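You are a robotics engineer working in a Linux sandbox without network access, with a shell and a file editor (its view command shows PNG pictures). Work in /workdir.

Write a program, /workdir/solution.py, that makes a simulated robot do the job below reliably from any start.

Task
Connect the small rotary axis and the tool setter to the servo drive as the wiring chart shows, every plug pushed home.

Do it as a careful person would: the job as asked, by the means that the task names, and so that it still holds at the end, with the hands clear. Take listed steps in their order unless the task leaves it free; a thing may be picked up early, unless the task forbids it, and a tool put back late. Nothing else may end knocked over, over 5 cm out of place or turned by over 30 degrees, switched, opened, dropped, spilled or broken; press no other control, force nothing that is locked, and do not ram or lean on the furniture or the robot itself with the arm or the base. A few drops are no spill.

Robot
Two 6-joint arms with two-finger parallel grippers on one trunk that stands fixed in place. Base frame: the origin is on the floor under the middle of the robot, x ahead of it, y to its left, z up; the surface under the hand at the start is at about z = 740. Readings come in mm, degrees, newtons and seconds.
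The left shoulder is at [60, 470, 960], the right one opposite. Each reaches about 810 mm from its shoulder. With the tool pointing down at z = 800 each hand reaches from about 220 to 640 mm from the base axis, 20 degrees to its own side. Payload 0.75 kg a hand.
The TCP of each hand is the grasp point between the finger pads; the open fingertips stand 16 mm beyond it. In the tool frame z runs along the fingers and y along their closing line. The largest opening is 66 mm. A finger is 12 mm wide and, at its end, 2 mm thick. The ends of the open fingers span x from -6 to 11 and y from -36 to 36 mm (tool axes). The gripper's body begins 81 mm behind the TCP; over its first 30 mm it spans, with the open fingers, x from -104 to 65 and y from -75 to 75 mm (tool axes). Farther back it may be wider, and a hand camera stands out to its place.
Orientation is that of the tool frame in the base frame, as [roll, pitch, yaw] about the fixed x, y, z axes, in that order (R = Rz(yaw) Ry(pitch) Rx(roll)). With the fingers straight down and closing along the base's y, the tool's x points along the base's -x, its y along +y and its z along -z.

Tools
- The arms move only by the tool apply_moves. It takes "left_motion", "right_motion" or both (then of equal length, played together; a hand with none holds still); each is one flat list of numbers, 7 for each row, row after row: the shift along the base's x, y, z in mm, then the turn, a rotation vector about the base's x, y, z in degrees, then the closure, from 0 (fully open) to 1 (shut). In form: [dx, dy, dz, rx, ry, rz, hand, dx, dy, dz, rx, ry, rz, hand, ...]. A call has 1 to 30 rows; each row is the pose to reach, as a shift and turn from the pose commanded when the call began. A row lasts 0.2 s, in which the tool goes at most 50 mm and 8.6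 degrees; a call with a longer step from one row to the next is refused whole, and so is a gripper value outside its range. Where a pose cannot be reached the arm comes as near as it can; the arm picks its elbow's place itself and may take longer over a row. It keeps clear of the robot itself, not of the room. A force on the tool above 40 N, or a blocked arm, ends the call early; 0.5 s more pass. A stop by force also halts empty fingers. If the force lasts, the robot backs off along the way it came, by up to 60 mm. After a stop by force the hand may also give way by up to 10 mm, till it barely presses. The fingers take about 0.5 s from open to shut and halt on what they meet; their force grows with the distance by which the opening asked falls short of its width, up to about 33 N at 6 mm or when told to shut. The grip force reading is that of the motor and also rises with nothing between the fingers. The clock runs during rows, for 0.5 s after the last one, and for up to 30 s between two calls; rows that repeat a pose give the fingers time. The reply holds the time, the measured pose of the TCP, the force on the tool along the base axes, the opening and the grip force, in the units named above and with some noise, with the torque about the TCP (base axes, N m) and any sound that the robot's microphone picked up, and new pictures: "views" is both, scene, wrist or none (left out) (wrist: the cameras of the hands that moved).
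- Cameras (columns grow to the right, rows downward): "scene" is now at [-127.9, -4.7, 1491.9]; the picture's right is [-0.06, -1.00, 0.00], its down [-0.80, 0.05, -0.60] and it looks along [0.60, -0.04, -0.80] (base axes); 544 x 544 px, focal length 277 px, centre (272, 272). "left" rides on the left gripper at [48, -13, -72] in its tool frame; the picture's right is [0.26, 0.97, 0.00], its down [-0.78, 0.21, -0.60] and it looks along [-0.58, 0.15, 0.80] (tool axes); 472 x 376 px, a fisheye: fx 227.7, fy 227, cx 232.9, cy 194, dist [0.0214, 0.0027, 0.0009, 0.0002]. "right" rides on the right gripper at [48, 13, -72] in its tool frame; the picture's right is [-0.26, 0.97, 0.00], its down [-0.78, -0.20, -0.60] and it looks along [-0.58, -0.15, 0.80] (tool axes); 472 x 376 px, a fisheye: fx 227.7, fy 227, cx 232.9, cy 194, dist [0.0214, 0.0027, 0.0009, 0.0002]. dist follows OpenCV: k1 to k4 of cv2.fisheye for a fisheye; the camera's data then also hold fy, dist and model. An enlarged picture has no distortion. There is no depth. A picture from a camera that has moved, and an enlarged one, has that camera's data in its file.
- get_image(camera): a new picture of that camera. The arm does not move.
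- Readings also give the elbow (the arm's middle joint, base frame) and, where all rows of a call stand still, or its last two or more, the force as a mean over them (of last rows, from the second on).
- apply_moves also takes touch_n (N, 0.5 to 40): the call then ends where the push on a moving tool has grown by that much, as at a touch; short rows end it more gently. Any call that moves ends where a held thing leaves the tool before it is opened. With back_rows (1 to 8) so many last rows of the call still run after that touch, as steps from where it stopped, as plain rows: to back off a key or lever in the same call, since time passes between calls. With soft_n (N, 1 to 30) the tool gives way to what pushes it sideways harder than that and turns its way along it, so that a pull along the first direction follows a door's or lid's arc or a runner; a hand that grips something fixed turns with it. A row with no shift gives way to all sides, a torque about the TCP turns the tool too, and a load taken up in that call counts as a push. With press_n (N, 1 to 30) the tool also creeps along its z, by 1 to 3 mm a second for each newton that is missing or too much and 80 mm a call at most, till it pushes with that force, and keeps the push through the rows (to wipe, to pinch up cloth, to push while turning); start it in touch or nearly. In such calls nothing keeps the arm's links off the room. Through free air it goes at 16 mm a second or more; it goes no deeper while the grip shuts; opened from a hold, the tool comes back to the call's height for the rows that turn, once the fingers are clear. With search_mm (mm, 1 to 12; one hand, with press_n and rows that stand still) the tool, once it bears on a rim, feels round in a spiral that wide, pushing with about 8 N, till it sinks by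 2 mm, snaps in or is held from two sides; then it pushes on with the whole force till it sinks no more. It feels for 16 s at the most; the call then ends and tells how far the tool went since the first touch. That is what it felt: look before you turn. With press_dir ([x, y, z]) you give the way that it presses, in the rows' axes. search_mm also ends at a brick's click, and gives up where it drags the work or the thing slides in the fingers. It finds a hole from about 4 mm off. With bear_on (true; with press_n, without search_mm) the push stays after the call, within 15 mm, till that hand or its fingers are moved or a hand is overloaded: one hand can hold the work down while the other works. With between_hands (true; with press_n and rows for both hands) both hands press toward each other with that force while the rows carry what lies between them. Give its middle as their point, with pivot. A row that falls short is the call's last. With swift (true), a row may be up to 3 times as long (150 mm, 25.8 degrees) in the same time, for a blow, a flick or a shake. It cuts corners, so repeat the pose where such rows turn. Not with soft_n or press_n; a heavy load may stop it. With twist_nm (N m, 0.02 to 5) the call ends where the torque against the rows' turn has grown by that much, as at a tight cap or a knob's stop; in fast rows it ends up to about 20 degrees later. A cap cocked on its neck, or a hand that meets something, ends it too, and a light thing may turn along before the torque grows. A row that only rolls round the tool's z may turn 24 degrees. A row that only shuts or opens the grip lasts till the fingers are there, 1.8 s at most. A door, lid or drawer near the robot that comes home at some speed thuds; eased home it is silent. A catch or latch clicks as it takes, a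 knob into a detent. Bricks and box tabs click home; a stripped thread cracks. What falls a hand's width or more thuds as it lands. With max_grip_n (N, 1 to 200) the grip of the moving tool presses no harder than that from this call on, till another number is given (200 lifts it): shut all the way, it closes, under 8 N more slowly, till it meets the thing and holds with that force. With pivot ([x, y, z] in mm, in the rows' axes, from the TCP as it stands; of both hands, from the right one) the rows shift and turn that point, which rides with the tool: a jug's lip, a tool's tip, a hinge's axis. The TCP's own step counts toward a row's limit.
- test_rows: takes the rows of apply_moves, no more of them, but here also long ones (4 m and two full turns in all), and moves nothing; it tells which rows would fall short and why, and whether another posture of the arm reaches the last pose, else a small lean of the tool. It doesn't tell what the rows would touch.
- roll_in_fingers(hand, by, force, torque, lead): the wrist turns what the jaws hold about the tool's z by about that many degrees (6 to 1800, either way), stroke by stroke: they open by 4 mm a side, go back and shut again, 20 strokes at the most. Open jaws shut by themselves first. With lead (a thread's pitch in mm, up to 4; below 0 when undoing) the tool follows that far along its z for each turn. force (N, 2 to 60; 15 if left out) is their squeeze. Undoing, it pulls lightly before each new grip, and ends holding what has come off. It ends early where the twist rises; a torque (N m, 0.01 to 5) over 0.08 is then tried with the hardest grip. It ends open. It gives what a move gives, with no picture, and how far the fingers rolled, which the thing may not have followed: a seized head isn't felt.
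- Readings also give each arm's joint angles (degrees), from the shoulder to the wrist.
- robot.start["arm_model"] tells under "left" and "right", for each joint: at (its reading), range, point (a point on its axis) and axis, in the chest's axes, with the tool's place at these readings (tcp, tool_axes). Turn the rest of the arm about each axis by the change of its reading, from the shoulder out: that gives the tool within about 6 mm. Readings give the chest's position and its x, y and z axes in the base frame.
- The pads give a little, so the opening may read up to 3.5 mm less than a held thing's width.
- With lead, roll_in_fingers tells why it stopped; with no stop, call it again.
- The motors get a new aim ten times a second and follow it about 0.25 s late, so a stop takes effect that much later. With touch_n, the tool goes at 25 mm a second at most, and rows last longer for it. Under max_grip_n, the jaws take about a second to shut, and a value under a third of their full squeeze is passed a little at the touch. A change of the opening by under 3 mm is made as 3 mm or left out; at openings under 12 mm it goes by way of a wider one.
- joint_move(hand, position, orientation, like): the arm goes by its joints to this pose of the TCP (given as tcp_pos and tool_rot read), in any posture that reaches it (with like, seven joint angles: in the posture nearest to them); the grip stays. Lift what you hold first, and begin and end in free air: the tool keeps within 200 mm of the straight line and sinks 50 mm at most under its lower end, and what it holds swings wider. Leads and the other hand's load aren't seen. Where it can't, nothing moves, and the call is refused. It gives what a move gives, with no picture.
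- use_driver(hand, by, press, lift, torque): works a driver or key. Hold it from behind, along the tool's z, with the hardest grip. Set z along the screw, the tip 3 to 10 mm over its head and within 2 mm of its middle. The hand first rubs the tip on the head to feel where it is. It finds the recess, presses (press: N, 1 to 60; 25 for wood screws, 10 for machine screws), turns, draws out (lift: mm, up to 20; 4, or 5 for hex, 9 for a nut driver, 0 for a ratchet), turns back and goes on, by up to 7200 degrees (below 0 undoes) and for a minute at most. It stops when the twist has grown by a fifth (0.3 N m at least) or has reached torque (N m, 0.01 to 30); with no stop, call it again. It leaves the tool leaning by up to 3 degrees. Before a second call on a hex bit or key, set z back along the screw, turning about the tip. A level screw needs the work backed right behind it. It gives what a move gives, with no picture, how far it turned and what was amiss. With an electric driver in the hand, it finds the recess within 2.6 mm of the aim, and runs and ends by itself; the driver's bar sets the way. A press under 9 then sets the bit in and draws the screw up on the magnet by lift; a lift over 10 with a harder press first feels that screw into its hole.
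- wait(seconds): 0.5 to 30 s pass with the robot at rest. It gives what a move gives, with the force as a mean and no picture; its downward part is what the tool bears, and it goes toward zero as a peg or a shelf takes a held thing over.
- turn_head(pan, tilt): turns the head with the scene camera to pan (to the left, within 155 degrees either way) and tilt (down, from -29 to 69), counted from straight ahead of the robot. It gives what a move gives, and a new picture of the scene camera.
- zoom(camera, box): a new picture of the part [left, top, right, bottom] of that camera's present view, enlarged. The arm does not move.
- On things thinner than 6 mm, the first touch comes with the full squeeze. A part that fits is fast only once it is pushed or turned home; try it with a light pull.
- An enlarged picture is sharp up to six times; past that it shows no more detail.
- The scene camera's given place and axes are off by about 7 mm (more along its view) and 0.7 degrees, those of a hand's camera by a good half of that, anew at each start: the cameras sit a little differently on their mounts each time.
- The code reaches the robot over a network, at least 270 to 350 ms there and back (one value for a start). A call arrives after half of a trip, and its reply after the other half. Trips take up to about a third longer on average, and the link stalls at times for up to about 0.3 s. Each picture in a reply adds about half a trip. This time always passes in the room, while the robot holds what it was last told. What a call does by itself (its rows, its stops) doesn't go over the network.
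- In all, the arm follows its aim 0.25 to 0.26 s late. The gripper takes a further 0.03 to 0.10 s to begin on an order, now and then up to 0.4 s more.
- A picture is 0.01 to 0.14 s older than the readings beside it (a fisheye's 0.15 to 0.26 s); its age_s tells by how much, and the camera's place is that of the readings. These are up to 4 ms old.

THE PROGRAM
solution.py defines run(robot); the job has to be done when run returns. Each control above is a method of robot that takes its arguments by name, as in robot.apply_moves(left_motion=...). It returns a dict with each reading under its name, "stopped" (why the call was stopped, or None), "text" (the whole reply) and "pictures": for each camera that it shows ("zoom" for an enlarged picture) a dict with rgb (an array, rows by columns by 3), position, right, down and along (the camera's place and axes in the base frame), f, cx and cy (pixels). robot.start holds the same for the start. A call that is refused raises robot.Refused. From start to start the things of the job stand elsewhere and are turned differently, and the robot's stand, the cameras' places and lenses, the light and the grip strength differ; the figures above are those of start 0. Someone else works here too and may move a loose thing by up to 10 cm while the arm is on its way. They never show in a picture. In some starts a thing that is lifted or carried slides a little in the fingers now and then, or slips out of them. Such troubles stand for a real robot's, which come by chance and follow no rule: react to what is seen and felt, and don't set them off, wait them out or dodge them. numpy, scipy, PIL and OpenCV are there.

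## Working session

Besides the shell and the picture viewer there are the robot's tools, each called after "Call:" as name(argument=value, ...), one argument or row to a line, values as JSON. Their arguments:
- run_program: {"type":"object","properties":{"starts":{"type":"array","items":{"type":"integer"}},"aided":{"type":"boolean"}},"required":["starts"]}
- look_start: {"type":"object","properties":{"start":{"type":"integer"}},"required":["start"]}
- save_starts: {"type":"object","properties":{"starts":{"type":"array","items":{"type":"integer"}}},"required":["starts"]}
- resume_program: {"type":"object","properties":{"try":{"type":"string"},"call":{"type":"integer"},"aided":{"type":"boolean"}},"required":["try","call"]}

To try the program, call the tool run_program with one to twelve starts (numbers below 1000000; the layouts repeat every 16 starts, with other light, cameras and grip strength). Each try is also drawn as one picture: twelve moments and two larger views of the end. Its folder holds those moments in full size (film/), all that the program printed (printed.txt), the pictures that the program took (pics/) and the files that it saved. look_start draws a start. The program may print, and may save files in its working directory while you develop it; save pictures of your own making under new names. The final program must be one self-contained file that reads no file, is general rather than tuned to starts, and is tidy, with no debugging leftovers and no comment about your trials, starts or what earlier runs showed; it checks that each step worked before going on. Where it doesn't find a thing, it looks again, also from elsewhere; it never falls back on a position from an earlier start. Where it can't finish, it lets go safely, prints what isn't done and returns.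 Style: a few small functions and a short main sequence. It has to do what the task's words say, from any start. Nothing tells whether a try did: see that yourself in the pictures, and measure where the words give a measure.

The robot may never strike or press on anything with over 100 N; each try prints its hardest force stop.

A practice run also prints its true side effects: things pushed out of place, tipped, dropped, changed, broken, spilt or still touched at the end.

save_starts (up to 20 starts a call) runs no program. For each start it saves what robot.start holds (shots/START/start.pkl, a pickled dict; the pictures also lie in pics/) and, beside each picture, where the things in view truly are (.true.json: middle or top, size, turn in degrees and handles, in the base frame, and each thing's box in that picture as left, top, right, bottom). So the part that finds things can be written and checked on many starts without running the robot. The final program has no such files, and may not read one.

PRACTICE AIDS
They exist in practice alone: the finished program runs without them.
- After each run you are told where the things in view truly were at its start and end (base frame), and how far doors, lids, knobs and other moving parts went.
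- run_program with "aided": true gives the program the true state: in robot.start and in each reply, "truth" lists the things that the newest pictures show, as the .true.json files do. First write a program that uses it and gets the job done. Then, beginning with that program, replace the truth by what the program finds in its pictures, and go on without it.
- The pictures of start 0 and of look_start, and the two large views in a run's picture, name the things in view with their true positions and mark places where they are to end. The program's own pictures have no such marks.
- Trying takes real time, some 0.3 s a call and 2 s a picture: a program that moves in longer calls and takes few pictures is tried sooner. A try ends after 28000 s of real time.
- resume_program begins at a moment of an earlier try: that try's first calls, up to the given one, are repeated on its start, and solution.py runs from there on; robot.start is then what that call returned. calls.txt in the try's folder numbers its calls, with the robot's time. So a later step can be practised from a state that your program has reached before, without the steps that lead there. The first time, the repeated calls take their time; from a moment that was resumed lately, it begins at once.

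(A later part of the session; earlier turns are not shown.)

```bash
cd /workdir; cat src/p1_base.py src/p2_fit.py
```

```text
"""Wires the rotary axis and the tool setter to the servo drive as the wiring chart shows.

Lengths are in mm, angles in degrees and forces in N.
"""
from collections import namedtuple
from contextlib import suppress
from dataclasses import dataclass, replace
from itertools import product
from operator import itemgetter

import cv2
import numpy as np
from scipy.optimize import least_squares, linear_sum_assignment
from scipy.spatial.distance import cdist
from scipy.spatial.transform import Rotation
import pickle, traceback  #DBG
np.set_printoptions(precision=1, suppress=True, linewidth=200)  #DBG
LOG, KEPT, ZOOMS = [], [], [0]  #DBG
def log(*a): LOG.append(' '.join(f'{x:.2f}' if isinstance(x, (float, np.floating)) else str(x) for x in a))  #DBG
def keep(name, view, *a): KEPT.append((name, view.number, view.position, *[tuple(x) if isinstance(x, tuple) else x for x in a]))  #DBG

TABLE_Z = 740
# A plug is measured along its axis from where the coloured body meets the metal collar.
BODY_RADIUS, BODY_END, BOOT_START, BOOT_END, COLLAR_END, PIN_END = 8.3, -23.2, -25.1, -36.8, 10.7, 22
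CABLE_RADIUS = 2.5
TABLE_MARGINS = 305, 110   # from the last socket to the table's near edge and to its right edge
SEATED = 11.7   # from the body of a plug that is home to the ring of its socket
RING_RADIUS, HOLE_RADIUS, SOCKET_PITCH, SOCKET_Z, BOX_TOP = 11.1, 4.8, 54, TABLE_Z + 46, TABLE_Z + 92
# For each lead's colour: its range of hue with the least saturation, and a mix of channels in which it stands out.
HUES = {'yellow': (36, 75, 0.44), 'green': (95, 150, 0.36), 'blue': (203, 245, 0.33), 'orange': (5, 36, 0.55)}
TINTS = {'yellow': (.5, .5, -1), 'green': (-.3, 1, -.7), 'blue': (0, -1, 1), 'orange': (1, -.6, -.4)}
AHEAD, LEFT, UP = np.eye(3)
FULL_OPENING, WRIST_TO_TCP, ARM_LINK = 66, 200, 303
BEAM_FRONT, BEAM_TOP = 183, 842   # the robot's own beam, with the room that the arms leave round it
MOST_TRIES, MOST_STEPS = 12, 40
TILT = 25   # how far the fingers lean back from upright, along a plug that they hold
PAD = np.array([3.3, 0, 8.5])   # where the fingers hold a plug, in tool axes
CLOSE_UP, WIDE, WIDEST = [133, 65, 333, 265], [103, 0, 363, 260], [83, 0, 383, 300]   # parts of a hand camera's picture

Part = namedtuple('Part', 'point axis')   # a plug, socket or stretch of cable; the axis points the way a plug goes in
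Loose = namedtuple('Loose', 'colour plug score')
Table = namedtuple('Table', 'plugs traces loops')


class Setback(Exception):
    """A step did not work."""


# ---------------------------------------------------------------- geometry

def unit(v):
    return v / np.linalg.norm(v, axis=-1, keepdims=True)


def length(v):
    return np.linalg.norm(v, axis=-1)


def across(v, axis):
    return v - np.multiply.outer(v @ axis, axis)


def on_table(point):
    return point[2] < TABLE_Z + 30


def level_axis(yaw):
    return np.array([np.cos(np.radians(yaw)), np.sin(np.radians(yaw)), 0])


def yaw_of(axis):
    return np.degrees(np.arctan2(axis[1], axis[0]))


def turn_between(a, b):
    """The smallest rotation that takes direction a to direction b."""
    normal = np.cross(a, b)
    return Rotation.from_rotvec(unit(normal + 1e-12) * np.arctan2(length(normal), a @ b)).as_matrix()


def turn_vector(matrix):
    return Rotation.from_matrix(matrix).as_rotvec(degrees=True)


def attitude(axis, tilt, roll=0):
    """Tool axes for fingers that point down, close across the axis, lean along it by tilt and round it by roll."""
    side = unit(np.cross(UP, axis))
    lean = Rotation.from_euler('XY', [roll, 180 - tilt], degrees=True).as_matrix()
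    return np.column_stack([axis, side, np.cross(axis, side)]) @ lean


# ---------------------------------------------------------------- cameras and hands

class View:
    """A picture with its camera, whose given place is corrected by a shift."""

    def __init__(self, picture, shift=0):
        self.rgb, self.focal = picture['rgb'], picture['f']
        self.position = np.array(picture['position']) + shift
        self.centre = np.array([picture['cx'], picture['cy']])
        self.axes = Rotation.from_matrix([picture['right'], picture['down'], picture['along']]).as_matrix()
        self.number = ZOOMS[0]  #DBG

    def project(self, points):
        local = (points - self.position) @ self.axes.T
        return self.centre + self.focal * local[..., :2] / local[..., 2:]

    def scale(self, point):
        """Pixels to the mm at this point."""
        return self.focal / ((point - self.position) @ self.axes[2])

    def at_scale(self, pixel, scale):
        return self.position + ((pixel - self.centre) @ self.axes[:2] + self.focal * self.axes[2]) / scale

    def at_height(self, pixel, z):
        ray = self.at_scale(pixel, 1) - self.position
        return self.position + ray * (z - self.position[2]) / ray[..., 2:]


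class Link:
    """Talks to the robot and keeps its newest readings."""

    def __init__(self, robot):
        self.robot, self.reading, self.clicked = robot, robot.start, False

    def listen(self, reply):
        self.clicked |= any(sound in reply['text'] for sound in ('snap', 'click'))
        return reply

    def zoom(self, camera, box, shift=0):
        ZOOMS[0] += 1  #DBG
        return View(self.listen(self.robot.zoom(camera=camera, box=box))['pictures']['zoom'], shift)

    def move(self, moves, step=30, **options):
        """Shifts the commanded pose of each hand along a line and turns it by a rotation vector."""
        count = max(max(length(shift) / step, length(turn) / 7) for shift, turn in moves.values())
        for hand, (shift, turn) in moves.items():
            rows = np.linspace(0, [*shift, *turn, 0], int(min(count, 29)) + 2)[1:]
            rows[:, 6] = 1 - hand.opening / FULL_OPENING
            options[hand.name + '_motion'] = rows.ravel().tolist()
        self.reading = self.listen(self.robot.apply_moves(**options))
        text = self.reading['text'].split('\n')  #DBG
        for hand, (shift, turn) in moves.items(): log('   ', hand.name[0], text[0], 'by', np.array(shift, float), np.array(turn, float), 'p', hand.position, 'F', hand.force, 'gap', hand.gap, hand.read('gripper_force'), *[l[:90] for l in text if not l.startswith(('t:', 'left', 'right', 'chest', 'head', 'stops so'))])  #DBG


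class Head:
    def __init__(self, link):
        self.link, self.whole = link, None
        self.plugs = []   # the loose plugs as they last lay

    def turn(self, pan):
        self.whole = View(self.link.robot.turn_head(pan=pan, tilt=50)['pictures']['scene'])

    def look(self, point, radius):
        """An enlarged picture of what lies round this point."""
        half = radius * self.whole.scale(point)
        middle = np.clip(self.whole.project(point), half, len(self.whole.rgb) - half)
        return self.link.zoom('scene', [round(v) for v in (*middle - half, *middle + half)])


class Hand:
    """An arm with its gripper and camera. Its offset brings its readings into line with the scene camera."""

    def __init__(self, link, name):
        self.link, self.name, self.side = link, name, 1 if name == 'left' else -1
        self.shoulder = np.add(link.robot.start['chest position'], link.robot.start['arm_model'][name]['point'][1])
        self.opening, self.offset, self.camera_shift = FULL_OPENING, np.zeros(3), np.zeros(3)
        self.held = None   # the plug between the fingers, in tool axes
        self.failed = []   # the poses of grasps that did not work

    position = property(lambda self: self.read('tcp_pos') + self.offset)
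    axes = property(lambda self: Rotation.from_euler('xyz', self.read('tool_rot'), degrees=True).as_matrix())
    force = property(lambda self: np.array(self.read('ft_force')))
    gap = property(lambda self: self.read('finger_gap'))

    def read(self, name):
        return self.link.reading[f'{self.name}_{name}']

    def move(self, shift, turn=(0, 0, 0), **options):
        self.link.move({self: (shift, turn)}, **options)

    def way_to(self, position, axes):
        return position - self.position, turn_vector(axes @ self.axes.T)

    def go(self, position, axes, **options):
        """Moves by as much as the measured pose is off this one."""
        self.move(*self.way_to(position, axes), **options)

    def open_to(self, opening):
        self.opening = opening
        self.move((0, 0, 0))

    def lead_for(self, force):
        """How far the command must lie beyond a level push: the arm gives most round its first joint."""
        arm = across(self.position - self.shoulder, UP)
        outward = force @ unit(arm)
        return outward * (0.4 * unit(arm) + 0.3 * UP) + 2 * (length(arm) / 650) ** 2 * (force - outward * unit(arm))

    def relax(self):
        """Takes back the level push that the command still holds."""
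        for _ in range(3):
            if length(self.force[:2]) > 8:
                self.move(0.6 * self.lead_for(across(self.force, UP)))

    def park(self):
        """Goes up and aside, out of the scene camera's way."""
        place, robot = self.shoulder + [220, 0, 100], self.link.robot
        if length(place - self.position) > 60:
            self.go(place, attitude(AHEAD, 0), step=40)
        if length(place - self.position) > 60:
            log('JOINT_MOVE', self.name)  #DBG
            with suppress(robot.Refused):
                self.link.reading = robot.joint_move(hand=self.name, position=place.tolist(), orientation=[180, 0, 180],
                                                     like=robot.start[self.name + '_joint angles'])

    def look(self, box):
        return self.link.zoom(self.name, box, self.offset + self.axes @ self.camera_shift)

    def relative(self, part):
        return Part((part.point - self.position) @ self.axes, part.axis @ self.axes)

    def absolute(self, part):
        return Part(self.position + self.axes @ part.point, self.axes @ part.axis)


@dataclass(eq=False)
class Socket:
    point: np.ndarray
    axis: np.ndarray
    hand: Hand
    colour: str
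    filled: bool = False   # a plug may stand in it
    home: bool = False
    buried: bool = False   # its plug lies under another lead
    tries: int = 0

    @property
    def seat(self):
        return Part(self.point - SEATED * self.axis, self.axis)


# ---------------------------------------------------------------- fitting plugs and socket rings to a picture

def sample(image, pixels):
    pixels = pixels.astype('f4')
    return cv2.remap(image, pixels[..., 0], pixels[..., 1], cv2.INTER_LINEAR, borderMode=cv2.BORDER_REPLICATE)


def smooth(view):
    return cv2.GaussianBlur(view.rgb.astype('f4'), (0, 0), 0.8)


def colour_mask(view, colour, on_mat=False):
    """Where a lead's colour shows. Against the green mat, the warm colours may be paler."""
    hue, saturation, value = cv2.split(cv2.cvtColor(smooth(view), cv2.COLOR_RGB2HSV))
    low, high, least = HUES[colour]
    least *= np.minimum(np.interp(value, (225, 252), (1, 0.5)), 0.72 if on_mat and high < 90 else 1)
    clipped = np.interp(value, (250, 254), (0, 1))   # clipping turns orange toward yellow
    in_hue = (hue > low + 8 * clipped * (colour == 'yellow')) & (hue < high + 12 * clipped)
    return (in_hue & (saturation > least) & (saturation * value > 14)).astype('u1')


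def paint(image, pixels, value):
    cv2.fillConvexPoly(image, cv2.convexHull(np.round(pixels).astype('i4')), value)


def arc(view, part, along, radius, start=0, end=350, count=36):
    """Points round the part's axis; the angle counts from the side that faces the camera."""
    facing = unit(across(view.position - part.point, part.axis))
    angles = np.radians(np.linspace(start, end, count))[:, None]
    outward = np.cos(angles) * facing + np.sin(angles) * np.cross(part.axis, facing)
    return part.point + along * part.axis + radius * outward


def tube(view, part, *ends):
    return np.vstack([arc(view, part, along, radius) for along, radius in ends])


def flank(view, part, rear, front, side, count):
    """One edge of the silhouette of a cone, whose ends are given as (along, radius)."""
    eye = view.position - part.point
    radius_at_eye = rear[1] + (front[1] - rear[1]) * (eye @ part.axis - rear[0]) / (front[0] - rear[0])
    angle = side * np.degrees(np.arccos(np.clip(radius_at_eye / length(across(eye, part.axis)), -1, 1)))
    return np.linspace(*(arc(view, part, *end, angle, angle, 1)[0] for end in (rear, front)), count)


def plug_outline(view, plug):
    curves = [arc(view, plug, 0, BODY_RADIUS, -65, 65, 30)]
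    for side in (1, -1):
        curves += [curve[::-side] for curve in (
            flank(view, plug, (BODY_END + 1, BODY_RADIUS), (-1, BODY_RADIUS), side, 24),
            flank(view, plug, (BOOT_END + 0.5, 3.4), (BOOT_END + 6, 4.1), side, 10),
            arc(view, plug, BODY_END, BODY_RADIUS, side * 115, side * 85, 10))]
    return curves


def plug_creases(view, plug):
    return [arc(view, plug, BODY_END, BODY_RADIUS, -60, 60, 24), arc(view, plug, BOOT_START, 6.35, -70, 70, 16),
            arc(view, plug, BOOT_END, 3.3, -80, 80, 12)]


def ring_outline(view, ring):
    return [arc(view, ring, 0, RING_RADIUS, 0, 355, 72), arc(view, ring, 0, HOLE_RADIUS, 350, 0)]


def plug_stencil(view, plug):
    """Where the lead's colour should (+) and should not (-) be, as convex patches painted in turn."""
    return [(tube(view, plug, (BOOT_END + 2, BODY_RADIUS + 3), (COLLAR_END, BODY_RADIUS + 3)), -0.8),
            (tube(view, plug, (BODY_END, BODY_RADIUS), (0, BODY_RADIUS)), 1),
            (tube(view, plug, (BOOT_START, 4.9), (BOOT_END, 3.3)), 2)]


def ring_stencil(view, ring):
    discs = (RING_RADIUS + 3, -1), (RING_RADIUS, 1), (HOLE_RADIUS, -3)
    return [(arc(view, ring, 0, radius), value) for radius, value in discs]


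def match(view, mask, stencil, part, within):
    """The best score (1 at most) of the stencil, slid across the line of sight, and the part there."""
    middle, scale = view.project(part.point), view.scale(part.point)
    half, reach = int(45 * 1.5), int(within * 1.5)
    template = np.zeros((2 * half + 1,) * 2, 'f4')
    for patch, value in stencil(view, part):
        paint(template, (view.project(patch) - middle) * 1.5 / scale + half, value)
    grid = np.mgrid[-half - reach:half + reach + 1, -half - reach:half + reach + 1].T * scale / 1.5 + middle
    scores = cv2.matchTemplate(sample(mask.astype('f4') * 2 - 1, grid), template, cv2.TM_CCORR) / abs(template).sum()
    _, score, _, (column, row) = cv2.minMaxLoc(scores)
    return score, Part(view.at_scale(grid[half + row, half + column], scale), part.axis)


def best_match(view, mask, stencil, parts, within):
    return max((match(view, mask, stencil, part, within) for part in parts), key=itemgetter(0))


def nearer_and_farther(view, part, factors):
    return [Part(view.position + factor * (part.point - view.position), part.axis) for factor in factors]


def nudged(part, change):
    side = unit(np.cross(UP, part.axis))
    return Part(part.point + change[:3], unit(part.axis + np.radians(change[3:]) @ [side, np.cross(part.axis, side)]))


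def nearest_edges(image, curve, reach, signed):
    """For each pixel of a curve: the normal, the nearest strong edge along it, and that edge's weight."""
    tangents = unit(np.gradient(curve, axis=0))
    normals, steps = tangents[:, ::-1] * [1, -1], np.arange(-reach - 1, reach + 1.1, 0.5)
    lines = curve[:, None] + normals[:, None] * steps[:, None]
    profiles = np.mean([sample(image, lines + k * tangents[:, None]) for k in (-2, 0, 2)], axis=0)
    slopes, steps = profiles[:, :-2] - profiles[:, 2:], steps[1:-1]
    slopes = slopes if signed else abs(slopes)
    best = np.clip((slopes * np.exp(-0.5 * (steps / reach) ** 2)).argmax(1), 1, len(steps) - 2)
    before, peak, after = (slopes[np.arange(len(curve)), best + k] for k in (-1, 0, 1))
    offsets = steps[best] + 0.25 * np.clip((after - before) / np.maximum(2 * peak - before - after, 1e-6), -2, 2)
    inside = ((curve > 2) & (curve < len(image) - 3)).all(1)
    return normals, curve + normals * offsets[:, None], np.clip(peak / 3, 0, 1) * inside


def fit_edges(view, part, layers, reaches, hidden=None, prior=0.05):
    """Moves the part till its curves lie on the picture's edges; also gives the share of them that then do."""
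    def curves(change):
        return [(view.project(curve), image, signed)
                for model, image, signed in layers for curve in model(view, nudged(part, change))]

    def misses(change):
        return ((np.vstack([curve for curve, _, _ in curves(change)]) - edges) * normals).sum(1)

    change = np.zeros(5)
    for reach in reaches:
        found = [nearest_edges(image, curve, reach, signed) for curve, image, signed in curves(change)]
        normals, edges, weights = map(np.concatenate, zip(*found))
        if hidden is not None:
            weights = weights * (sample(hidden, edges[None])[0] == 0)
        change = least_squares(lambda c: np.append(weights * misses(c), prior * c), change,
                               loss='cauchy', f_scale=reach / 4, max_nfev=8).x
    return nudged(part, change), np.mean((abs(misses(change)) < 0.7) & (weights > 0.5))


def fit_plug(view, colour, guess, within):
    """The plug near the guess in a close picture, or None."""
    guesses = nearer_and_farther(view, guess, (0.87, 0.94, 1, 1.07, 1.15))
    score, matched = best_match(view, colour_mask(view, colour), plug_stencil, guesses, within)
    tint = smooth(view) @ np.array(TINTS[colour], 'f4')
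    floor = np.float32(np.percentile(tint, 25) - 10)   # keeps a lead of the opposite colour from giving edges
    layers = (plug_outline, np.maximum(tint, floor), True), (plug_creases, smooth(view).max(2), False)
    best, found = 0.42, None
    for start, reaches, stiffness in ((matched, (8, 5), 1), (matched, (16, 10, 6, 4), 0.05), (guess, (6, 4), 1)):
        plug, _ = fit_edges(view, start, layers[:1], reaches, prior=np.array([0.05] * 4 + [stiffness]))
        plug, share = fit_edges(view, plug, layers, (4, 2, 2))
        near = (abs(plug.point - guess.point) < [1.4 * within, 1.4 * within, 8 + 0.4 * within]).all()
        propped = on_table(guess.point) and abs(plug.axis[2]) > 0.37
        if share > best and near and plug.axis @ guess.axis > 0.8 and not propped:
            best, found = share, plug
    plug, share = (found, best) if found else (plug, share); log('  fit_plug', f'#{view.number}', colour, plug.point, np.degrees(np.arctan2(plug.axis[1], plug.axis[0])), np.degrees(np.arcsin(plug.axis[2])), 'score', score, 'share', share, '' if found else 'NONE'); keep('plug', view, colour, guess, within, plug, share)  #DBG
    return found if score > 0.3 else None


def plug_cover(view, plug):
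    cover = np.zeros(view.rgb.shape[:2], 'u1')
    paint(cover, view.project(tube(view, plug, (BODY_END, BODY_RADIUS + 0.7), (COLLAR_END, BODY_RADIUS + 0.7))), 1)
    paint(cover, view.project(tube(view, plug, (0, 5.2), (PIN_END, 5.2))), 1)
    return cover


def covered(view, plug):
    """Whether another lead lies over the plug."""
    back = np.array([arc(view, plug, along, BODY_RADIUS, -60, 60) for along in np.arange(BODY_END + 1, 0)])
    hue, saturation, value = cv2.split(cv2.cvtColor(sample(smooth(view), view.project(back)), cv2.COLOR_RGB2HSV))
    return np.mean((abs(hue - np.median(hue)) > 20) & (saturation > 0.35) & (saturation * value > 25)) > 0.08


def snagged(view, plug, colour):
    """Whether another lead hangs over the pin of a plug that stands before the dark front of a device."""
    others = np.max([colour_mask(view, other) for other in HUES if other != colour], axis=0)
    pin = np.array([arc(view, plug, along, 7, -90, 90) for along in np.arange(COLLAR_END, PIN_END + 4, 3)])
    return sample((others * (smooth(view).max(2) > 90)).astype('f4'), view.project(pin)).mean() > 0.1


def fit_ring(view, guess, plug, least, in_plane=False):
    """The ring beyond a held plug, if at least this share of it shows. With in_plane it stays as deep as the guess."""
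    grey, hidden = smooth(view).min(2), plug_cover(view, plug)
    guesses, within = ([guess], 5) if in_plane else (nearer_and_farther(view, guess, (0.85, 0.92, 1, 1.08, 1.17)), 22)
    masks = [np.where(hidden, 0.5, grey > level) for level in (45, 70, 105)]
    score, ring = max((best_match(view, mask, ring_stencil, guesses, within) for mask in masks), key=itemgetter(0))
    if in_plane:
        wanted, found = ((part.point - view.position) @ guess.axis for part in (guess, ring))
        ring, = nearer_and_farther(view, ring, [wanted / found])
    prior = np.array([10, 0.05, 0.05, 10, 10]) if in_plane else 0.05
    ring, share = fit_edges(view, ring, [(ring_outline, grey, True)], (6, 3, 2, 2), hidden, prior)
    log('  fit_ring', f'#{view.number}', ring.point, np.degrees(ring.axis[1:]), 'score', score, 'share', share); keep('ring', view, guess, within, ring, share)  #DBG
    return ring if share > least and ring.axis @ guess.axis > np.cos(np.radians(10)) else None


def find_rings(view):
    """The middle (in pixels) and the scale of every bright ring that shows whole."""
    grey, rings = smooth(view).min(2), []
    for level in (50, 70, 100, 130):
        outlines, tree = cv2.findContours((grey > level).astype('u1'), cv2.RETR_CCOMP, cv2.CHAIN_APPROX_NONE)
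        for hole, parent in zip(outlines, tree[0][:, 3] if outlines else []):
            if parent >= 0 and len(hole) > 11:
                middle, sizes, _ = cv2.fitEllipse(outlines[parent])
                area = np.pi / 4 * np.prod(sizes)
                outer, inner = (cv2.contourArea(outline) / area for outline in (outlines[parent], hole))
                new = all(length(middle - other) > 5 for other, _ in rings)
                if abs(outer - 1) < 0.04 and 0.12 < inner < 0.35 and new:
                    rings.append((np.array(middle), max(sizes) / (2 * RING_RADIUS)))
    return rings


def find_fingertips(view, hand):
    """How far the hand's camera truly is from its given place (tool axes), from the corners of the open fingers."""
    grey, pixels = smooth(view).max(2), np.indices(view.rgb.shape[:2]).T
    tips, corners = hand.position + [[8, side * hand.gap / 2, 16] for side in (-1, 1)] @ hand.axes.T, []
    for tip, side in zip(tips, (-1, 1)):
        near = length(pixels - view.project(tip)) < 18 * view.scale(tip)
        dark = near & (grey < np.percentile(grey[near], [3, 75]).mean())
        _, labels = cv2.connectedComponents(cv2.morphologyEx(dark.astype('u1'), cv2.MORPH_OPEN, np.ones((3, 3), 'u1')))
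        finger = pixels[labels == np.bincount(labels[labels > 0], minlength=1).argmax()]
        outward = view.project(tip) - view.project(tip + hand.axes @ [-4, 2 * side, -3])
        corners.append(finger[(finger @ outward).argmax()])
    fit = least_squares(lambda shift: (view.project(tips - hand.axes @ shift) - corners).ravel(), np.zeros(3))
    log('  fingertips', hand.name, fit.x, abs(fit.fun).max()); keep('cal', view, hand.position, hand.axes, hand.gap, corners)  #DBG
    return fit.x if abs(fit.fun).max() < 6 and length(fit.x) < 25 else None


def distance_to_ring(view, plug):
    """How far ahead of a plug's body the ring lies that it stands in."""
    grey, hidden = smooth(view).min(2), plug_cover(view, plug)

    def contrast(along):
        inner, outer = (view.project(arc(view, plug, along, RING_RADIUS + margin, count=72))[None]
                        for margin in (-0.6, 0.6))
        return (np.clip(sample(grey, inner) - sample(grey, outer), -40, 40) * (sample(hidden, inner) == 0)).sum()
    return max(np.arange(8, PIN_END, 0.25), key=contrast)
```

```bash
cd /workdir; cat src/p3_survey.py src/p4_plan.py
```

```text
# ---------------------------------------------------------------- sockets, chart and loose plugs

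def rows_of_sockets(points):
    """Sorts points into rows with the sockets' spacing, from left to right."""
    points = [p for p in points if any(abs(length(p - q) - SOCKET_PITCH) < 5 for q in points)]
    points.sort(key=lambda point: -point[1])
    breaks = [k for k in range(1, len(points)) if length(points[k] - points[k - 1]) > SOCKET_PITCH + 5]
    return np.split(np.array(points), breaks)


def find_panels(head):
    """The drive's four sockets and the axis's three, as the scene camera sees them."""
    points = []
    for y in (-300, -150, 0, 150, 300):
        view = head.look(np.array([510, y, SOCKET_Z]), 190)
        for pixel, scale in find_rings(view):
            point = view.at_height(pixel, SOCKET_Z)
            if abs(scale / view.scale(point) - 1) < 0.15 and all(length(point - other) > 10 for other in points):
                points.append(point)
    rows = rows_of_sockets(points)
    if sorted(map(len, rows)) != [3, 4]:
        raise Setback('the sockets were not all found')
    return rows


def face_on(view, image, middle, right, up, width, height, scale):
    """What a flat patch round this point looks like from straight ahead, with so many pixels to the mm."""
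    downs, rights = np.mgrid[-height / 2:height / 2:1 / scale, -width / 2:width / 2:1 / scale]
    return sample(image, view.project(middle + rights[..., None] * right - downs[..., None] * up))


def word_shape(patch, last_of_two=False):
    """Light lettering on a dark patch, cropped and scaled so that the dot product of two tells their likeness."""
    ink = patch > (np.percentile(patch, 20) + np.percentile(patch, 98)) / 2
    columns = np.flatnonzero(ink.any(0))
    if len(columns) < 5:
        raise Setback('a label was not legible')
    if last_of_two:
        columns = columns[np.diff(columns).argmax() + 1:]
    patch, ink = (image[:, columns[0]:columns[-1] + 1] for image in (patch, ink))
    lines = np.flatnonzero(ink.mean(1) >= min(0.1, ink.mean()))
    shape = cv2.resize(patch[lines[0]:lines[-1] + 1], (48, 12), interpolation=cv2.INTER_AREA).ravel()
    return unit(shape - shape.mean())


def read_panel(view, row):
    """The sockets of one row as a hand's camera sees them, and the word printed above each."""
    grey = smooth(view).min(2)
    rings = [fit_edges(view, Part(view.at_scale(*ring), AHEAD), [(ring_outline, grey, True)], (4, 2, 2))
             for ring in find_rings(view)]
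    for points in rows_of_sockets([ring.point for ring, share in rings if share > 0.5]):
        if len(points) == len(row) and length(points.mean(0) - row.mean(0)) < 70:
            right = unit(points[-1] - points[0])
            up = unit(np.cross(right, np.median([ring.axis for ring, share in rings if share > 0.5], axis=0)))
            patches = [face_on(view, grey, point + 25.5 * up, right, up, 53, 19, 4) for point in points]
            PATCHES.extend(patches)  #DBG
            return points, [word_shape(patch) for patch in patches]
    raise Setback('a hand camera did not find its row of sockets')
PATCHES = []  #DBG


def read_chart(view, middle):
    """For each lead's colour, the last word of the label at either end of its line."""
    def flat(image):
        return face_on(view, image, middle, -LEFT, UP, 660, 300, 2)

    grey = flat(smooth(view).max(2))
    paper = cv2.morphologyEx(grey, cv2.MORPH_CLOSE, np.ones((101, 101), 'u1'))
    labels = []
    for outline in cv2.findContours((grey < 0.5 * paper).astype('u1'), cv2.RETR_EXTERNAL, cv2.CHAIN_APPROX_NONE)[0]:
        centre, (width, height), angle = cv2.minAreaRect(outline)
        width, height, angle = (height, width, angle - 90) if angle > 45 else (width, height, angle)
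        if 170 < width < 380 and 40 < height < 90 and cv2.contourArea(outline) > 0.85 * width * height:
            level = cv2.warpAffine(grey, cv2.getRotationMatrix2D(centre, angle, 1), grey.shape[::-1])
            patch = cv2.getRectSubPix(level, (int(width) - 16, int(height) - 14), centre)
            PATCHES.append(patch)  #DBG
            labels.append((*np.round(centre).astype(int), word_shape(patch, last_of_two=True)))
    labels.sort(key=itemgetter(0))
    masks, chart = {colour: flat(colour_mask(view, colour)) for colour in TINTS}, {}
    columns = [sorted(column, key=itemgetter(1)) for column in (labels[:4], labels[4:])]
    for (x0, y0, first), (x1, y1, second) in zip(*columns):
        line = np.s_[(y0 + y1) // 2 - 30:(y0 + y1) // 2 + 40, x0:x1]
        chart[max(TINTS, key=lambda colour: masks[colour][line].sum())] = first, second
    if len(labels) != 8 or len(chart) != 4:
        raise Setback('the chart could not be read')
    return chart


def lead_for_each_socket(chart, socket_words):
    colours, chart_words = zip(*((colour, word) for colour, words in chart.items() for word in words))
    likeness = np.array(socket_words) @ np.array(chart_words).T
    sockets, words = linear_sum_assignment(likeness, maximize=True)
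    log('likeness', likeness[sockets, words] * 100, np.sort(likeness, 1)[:, -2] * 100)  #DBG
    if likeness[sockets, words].min() < 0.4:
        raise Setback('the labels of the sockets were not found on the chart')
    return [colours[k] for k in words]


def calibrate_camera(hand):
    for tilt in (70, 80, 60):
        hand.go(hand.shoulder + [340, -120 * hand.side, 90], attitude(AHEAD, tilt))
        shift = find_fingertips(hand.look(WIDE), hand)
        if shift is not None:
            hand.camera_shift += shift
            return
    raise Setback(f'the {hand.name} camera did not find its fingertips')


def visit_panel(hand, row, aside):
    """Looks at a row of sockets from close by, sets the hand's offset by it and gives the sockets' words."""
    for height in (135, 90):
        hand.go(row.mean(0) + [-52, aside, height], attitude(AHEAD, 42))
    view = hand.look(WIDEST)
    keep('panel', view, row)  #DBG
    hand.move(50 * UP)
    points, words = read_panel(view, row)
    hand.offset += row.mean(0) - points.mean(0)
    log('offset', hand.name, hand.offset, row)  #DBG
    return words


def survey(head, hands, aside):
    """The sockets from left to right, each with the hand that serves it and the colour that the chart gives it."""
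    for hand in hands:
        hand.park()
    head.turn(aside / 4)
    rows = find_panels(head)
    chart_middle = np.vstack(rows).mean(0) + [200, 0, 130]
    chart, words = read_chart(head.look(chart_middle, 330), chart_middle), []
    for hand, row in zip(hands, rows):
        calibrate_camera(hand)
        words += visit_panel(hand, row, aside)
        hand.park()
    colours = iter(lead_for_each_socket(chart, words))
    return [Socket(point, unit(np.cross(row[0] - row[-1], UP)), hand, next(colours))
            for hand, row in zip(hands, rows) for point in row]


def table_mask(view, colour, sockets):
    """Where the colour shows on the table before the devices, whose glossy fronts mirror it."""
    mask = colour_mask(view, colour, on_mat=True)
    points = view.at_height(np.argwhere(mask)[:, ::-1], TABLE_Z + 12)
    low, high = sockets[-1].point[:2] - TABLE_MARGINS, sockets[0].point[:2] + [60, 330]
    mask[mask > 0] = (clearance(points, sockets) > 0) & ((low < points[:, :2]) & (points[:, :2] < high)).all(1)
    return mask


def trace_lead(views, colour, sockets):
    """The points of a 2 mm grid over the table that this lead covers; mere fringes of its colour are left out."""
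    points = []
    for view in views:
        mask = cv2.morphologyEx(table_mask(view, colour, sockets), cv2.MORPH_OPEN, np.ones((3, 3), 'u1'))
        points.append(view.at_height(np.argwhere(mask)[:, ::-1], TABLE_Z + CABLE_RADIUS))
    points = np.unique(np.round(np.vstack(points) / 2), axis=0) * 2
    return points[clearance(points, sockets) > 0]


def cable_near(trace, guess, within):
    """The stretch of cable nearest to the guess, or None."""
    gaps = length(trace - guess.point)
    points = trace[length(trace - trace[gaps.argmin()]) < 12] if (gaps < within).any() else []
    if len(points) < 15:
        return None
    middle, axis = points.mean(0), np.linalg.eigh(np.cov(points.T))[1][:, -1]
    return Part(middle + (guess.point - middle) @ axis * axis, np.copysign(1, axis @ guess.axis) * axis)


def follow_cable(trace, plug):
    """Stretches of a plug's cable, one after the other; where it is hidden, it is taken to run straight on."""
    stretch = Part(plug.point + (BOOT_END + 7) * plug.axis, plug.axis)
    for _ in range(18):
        guess = Part(stretch.point - 14 * stretch.axis, stretch.axis)
        seen = cable_near(trace, guess, 10)
        stretch = seen or guess
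        if seen:
            yield seen


def lies_under(trace, other):
    """Whether another lead cuts this one's trace in pieces."""
    def grid(points):
        image = np.zeros((500, 1000), 'u1')
        image[tuple((points[:, :2] / 2 + [0, 500]).astype(int).T)] = 1
        return image

    own = grid(trace)
    bridges = cv2.dilate(grid(other), None) & cv2.dilate(own, None, iterations=4)
    alone, joined = (cv2.connectedComponents(image)[1][own > 0] for image in (own, own | bridges))
    large = np.bincount(alone)[alone] > 20
    return len(set(joined[large])) < len(set(alone[large]))


def thick_spots(view, mask):
    """Places on the table where the mask is about as thick as a plug."""
    thickness = cv2.distanceTransform(cv2.morphologyEx(mask, cv2.MORPH_CLOSE, np.ones((5, 5), 'u1')), cv2.DIST_L2, 5)
    for _ in range(20):
        _, radius, _, pixel = cv2.minMaxLoc(thickness)
        point = view.at_height(np.array(pixel), TABLE_Z + BODY_RADIUS)
        scale = abs(view.scale(point))
        cv2.circle(thickness, pixel, int(2 * radius + 8 * scale), 0, -1)
        if 4 < radius / scale < 13:
            yield point


def find_plugs(view, colour, sockets, earlier):
    """What looks like a plug of this colour on the table. Where one lay a step earlier, less of it need show."""
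    mask, grey = table_mask(view, colour, sockets), smooth(view).min(2)
    any_lead = np.max([colour_mask(view, other) for other in HUES], axis=0)
    mask |= any_lead & cv2.morphologyEx(mask, cv2.MORPH_CLOSE, cv2.getStructuringElement(cv2.MORPH_ELLIPSE, (19, 19)))
    places = [(point, np.arange(0, 360, 6), False) for point in thick_spots(view, mask)]
    places += [(middle_of(old.plug), yaw_of(old.plug.axis) + np.arange(-12, 13, 6), True)
               for old in earlier if old.colour == colour]
    for point, yaws, known in places:
        pixel = view.project(point)
        if 0 < 32 * view.scale(point) < min(*pixel, len(mask) - max(pixel)):
            guesses = [Part(point - BODY_END / 2 * level_axis(yaw), level_axis(yaw)) for yaw in yaws]
            score, plug = best_match(view, mask, plug_stencil, guesses, 8)
            collar = sample(grey, view.project(tube(view, plug, (4, 5), (8, 5)))[None])
            score += 0.1 if known else -0.25 * (np.percentile(collar, 80) < np.median(grey))
            yield Loose(colour, Part(view.at_height(view.project(plug.point), point[2]), plug.axis), score)


def middle_of(plug):
    return plug.point + BODY_END / 2 * plug.axis


def read_table(views, sockets, earlier):
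    """The plugs that are still loose, the points that each lead covers, and the loop of a lead with a fixed end."""
    found = [loose for view in views for colour in HUES
             for loose in find_plugs(view, colour, sockets, earlier) if loose.score > 0.55]
    missing, plugs = [socket.colour for socket in sockets if not socket.filled], []
    for loose in sorted(found, key=lambda loose: -loose.score):
        gaps = [length(middle_of(loose.plug) - middle_of(other.plug)) - (28 if other.colour == loose.colour else 12)
                for other in plugs]
        if loose.colour in missing and min(gaps, default=1) > 0:
            missing.remove(loose.colour)
            plugs.append(loose)
            log('  loose', loose.colour, loose.plug.point, round(yaw_of(loose.plug.axis)), loose.score)  #DBG
    traces = {colour: trace_lead(views, colour, sockets) for colour in HUES}
    colours = [socket.colour for socket in sockets]
    loops = [np.vstack([socket.point, traces[socket.colour][length(traces[socket.colour] - socket.point) < 190]])
             for socket in sockets if socket.filled and colours.count(socket.colour) == 1]
    return Table(plugs, traces, [cv2.convexHull(loop[:, :2].astype('f4')) for loop in loops])


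def look_over_sockets(views, sockets):
    """Notes which sockets have a plug of their colour standing in them, and doubts those whose plug stands out."""
    for socket in sockets:
        view = min(views, key=lambda view: length(view.project(socket.point) - len(view.rgb) / 2))
        score, plug = match(view, colour_mask(view, socket.colour), plug_stencil, socket.seat, 7)
        out = (socket.seat.point - view.at_height(view.project(plug.point), SOCKET_Z)) @ socket.axis
        socket.filled |= score > 0.6
        socket.home &= score > 0.6 and out < 3
        SCORES.append((score * 100, out * (score > 0.6)))  #DBG
    log('  sockets', *np.array(SCORES[-7:]).T)  #DBG
SCORES = []  #DBG


# ---------------------------------------------------------------- choosing grasps

@dataclass
class Grasp:
    hand: Hand
    along: float
    tilt: float
    roll: float
    radius: float = BODY_RADIUS   # of what it takes

    @property
    def opening(self):
        return np.interp(self.radius, (CABLE_RADIUS, BODY_RADIUS), (20, 29))

    def pose(self, part):
        """Where the open hand takes the part; on the table the lower finger of a rolled hand stops it short."""
        axes, short = attitude(part.axis, self.tilt, self.roll), BODY_RADIUS - self.radius
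        if on_table(part.point):
            short += (self.opening / 2 + 2) * np.tan(np.radians(abs(self.roll)))
        return part.point + self.along * part.axis - axes @ (PAD + [0, 0, short]), axes


def gripper_points(opening):
    """Points on the outside of the fingers, their rail and the two camera housings, in tool axes."""
    points = [(x, side * (opening / 2 + np.interp(z, (-30, 16), (21, 2))), z) for z in np.linspace(-55, 16, 9)
              for x in np.linspace(np.interp(z, (-55, 16), (-28, -2)), np.interp(z, (-55, 16), (28, 8)), 3)
              for side in (-1, 1)]
    points += product((-35, -10, 15), np.linspace(-75, 75, 11), (-72, -95))
    points += product((35, 50, 65), (-33, 0, 33), (-60, -95))
    points += product((-108, -60), (-21, 21), (-100, -140))
    return np.array(points)


def clearance(points, sockets, own=None):
    """How far points are from the row of devices and from the plugs that stand in them, but for that of one socket."""
    last = sockets[-1]
    depth = (points - last.point) @ unit(np.cross(sockets[0].point - last.point, UP))
    distances = [-depth, points[..., 2] - BOX_TOP - np.clip(depth, 0, 30), last.point[1] - 45 - points[..., 1]]
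    nearest = np.max(distances, axis=0)
    for socket in sockets:
        if socket.filled and socket is not own:
            along = np.multiply.outer(np.clip((points - socket.point) @ socket.axis, -50, 0), socket.axis)
            nearest = np.minimum(nearest, length(points - socket.point - along) - BODY_RADIUS)
    return nearest


def arm_strain(hand, position, axes):
    """How near a pose takes the arm to the end of its reach, or the wrist to the end of its turn."""
    arm = position - hand.offset - WRIST_TO_TCP * axes[:, 2] - hand.shoulder
    forearm = arm / 2 - unit(across(UP, unit(arm))) * np.sqrt(max(ARM_LINK ** 2 - arm @ arm / 4, 0))
    bend = np.cross(forearm, axes[:, 2]) @ axes
    roughly = yaw_of(-axes[:, 0]) - yaw_of(arm)
    last_joint = roughly + (180 - np.degrees(np.arctan2(bend[0], bend[1])) - roughly) % 360 - 180
    stretch = np.interp(length(arm), (500, 560, 580, 900), (0, 1, 5, 200))
    return stretch + max(abs(last_joint) - 160, abs(yaw_of(-axes[:, 0])) - 145, 0)


def strain(grasp, part, sockets, own=None):
    """How awkward a grasp is: for the arm, by lack of room for the gripper, and by being like one that failed."""
    hand, (position, axes), outline = grasp.hand, grasp.pose(part), gripper_points(grasp.opening)
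    points = position + outline @ axes.T
    crowding = 1 + 0.08 * length(outline - PAD) - clearance(points, sockets, own)
    in_beam = ([BEAM_FRONT, BEAM_TOP] - (points - hand.offset)[:, ::2]).min(1)
    failures = sum(length(position - there) < 20 and abs(axes - turned).max() < 0.15 for there, turned in hand.failed)
    return arm_strain(hand, position, axes) + max(crowding.max(), in_beam.max(), 0) + 3 * failures


def clutter(grasp, part, colour, table):
    """How much of other leads lies where the fingers come down and shut."""
    others = np.vstack([table.traces[other] for other in HUES if other != colour])
    offsets = others - part.point - grasp.along * part.axis
    sideways = abs(offsets @ np.cross(UP, part.axis)) - grasp.opening / 2
    return min(0.4 * ((abs(offsets @ part.axis) < 7) & (sideways > -4) & (sideways < 2)).sum(), 6)


def fenced(point, table):
    """How far right a point must go to leave a loop, or 0: a plug lifted from in there winds its cable round it."""
    x, y, _ = point + 15 * LEFT
    loops = [loop for loop in table.loops if cv2.pointPolygonTest(loop, (x, y), True) > 3]
    return max((y - loop[..., 1].min() + 25 for loop in loops), default=0)


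def plan_insertion(socket, sockets, tilt):
    """The least strain, and the roll for it, of pushing a plug home that is held at this tilt."""
    return min((strain(Grasp(socket.hand, -9, tilt, roll), socket.seat, sockets, socket) + 0.045 * abs(roll), roll)
               for roll in range(-50, 51, 5))


def plan_grasp(loose, socket, sockets, table):
    """The cost of the cheapest grasp that serves both to pick the plug up and to push it home, and that grasp."""
    options = []
    for tilt in (TILT, 13, 19, 30):
        insertion, _ = plan_insertion(socket, sockets, tilt)
        for along, roll in product((-9, -13, -5), range(-18, 19, 6)):
            grasp = Grasp(socket.hand, along, tilt, roll)
            plainness = 0.08 * abs(roll) + 0.1 * abs(along + 9) + 0.04 * abs(tilt - TILT)
            cost = strain(grasp, loose.plug, sockets) + clutter(grasp, loose.plug, loose.colour, table)
            options.append((cost + plainness + insertion / 3, grasp))
    cost, grasp = min(options, key=itemgetter(0))
    return cost + 8 * bool(fenced(middle_of(loose.plug), table)), grasp


def plan_pinch(loose, sockets, table, hands):
    """The cheapest grasp, by either hand, on the cable of a plug, and the stretch of cable that it takes.

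    Fingers that are rolled far shut over a cable that lies flat; only just behind the plug does it stand off the table.
    """
    options, way = [], -50 * AHEAD - fenced(middle_of(loose.plug), table) * LEFT
    for stretch in follow_cable(table.traces[loose.colour], loose.plug):
        distance = length(stretch.point - loose.plug.point)
        remoteness = distance / 30 + fenced(stretch.point + 10 * LEFT, table)
        flatness = np.interp(distance, (48, 68), (0, 1))
        for hand, facing, tilt, roll in product(hands, (1, -1), (0, 15, 30), range(-30, 31, 6)):
            grasp, cable = Grasp(hand, 0, tilt, roll, CABLE_RADIUS), Part(stretch.point, facing * stretch.axis)
            cost = remoteness + 0.12 * abs(roll) + 0.6 * flatness * max(abs(roll) - 15, 0) + 0.02 * tilt
            cost += strain(grasp, cable, sockets) + strain(grasp, Part(cable.point + way, cable.axis), sockets) / 2
            options.append((cost + clutter(grasp, cable, loose.colour, table), grasp, cable))
    if not options:
        raise Setback(f'the {loose.colour} cable was not found')
    log('  pinch cost', min(o[0] for o in options))  #DBG
    return min(options, key=itemgetter(0))[1:]


def plan_tow(loose, hand, pinch, cable, sockets, table):
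    """The shift and turn of the pinched cable that draw its plug to where this hand can easily take it."""
    plug, inside, options = loose.plug, fenced(middle_of(loose.plug), table), []
    takes = [Grasp(hand, -9, *lean) for lean in ((TILT, 0), (13, -18), (13, 18))]
    others = [middle_of(other.plug) for other in table.plugs if other is not loose]
    plugged = {socket.colour for socket in sockets if socket.filled} - {loose.colour}
    fixed = np.vstack([sockets[0].point, *(table.traces[colour] for colour in plugged)])
    for ahead, left, yaw in product(range(-150, 101, 25), range(-160, 161, 32), (0, -25, 25, -50, 50)):
        way, turn = np.array([ahead, left, 0]), turn_between(AHEAD, level_axis(yaw))
        goal = Part(cable.point + way, turn @ cable.axis)
        place = Part(goal.point + turn @ (plug.point - cable.point), turn @ plug.axis)
        cost = abs(length(way) - 60) / 50 + abs(yaw) / 30 + max(way @ plug.axis + 20, 0) / 40
        cost += strain(pinch, goal, sockets)
        cost += np.interp(sockets[0].point[0] - place.point[0], (0, 100, 210, 310), (15, 0, 0, 10))
        cost += sum(max(55 - length(middle_of(place) - other), 0) / 8 for other in others)
        cost += fenced(place.point, table) + bool(inside) * max(place.point[1] - plug.point[1] + inside, 0) / 3
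        cost += min(0.1 * (cdist(fixed, np.linspace(cable.point, goal.point, 9)).min(1) < 20).sum(), 10)
        cost += min(strain(take, place, sockets) + 0.08 * abs(take.roll) for take in takes)
        cost += clutter(takes[0], place, loose.colour, table) / 4
        options.append((cost, way, yaw * UP))
    log('  tow cost', min(o[0] for o in options), 'inside', inside)  #DBG
    return min(options, key=itemgetter(0))[1:]
```

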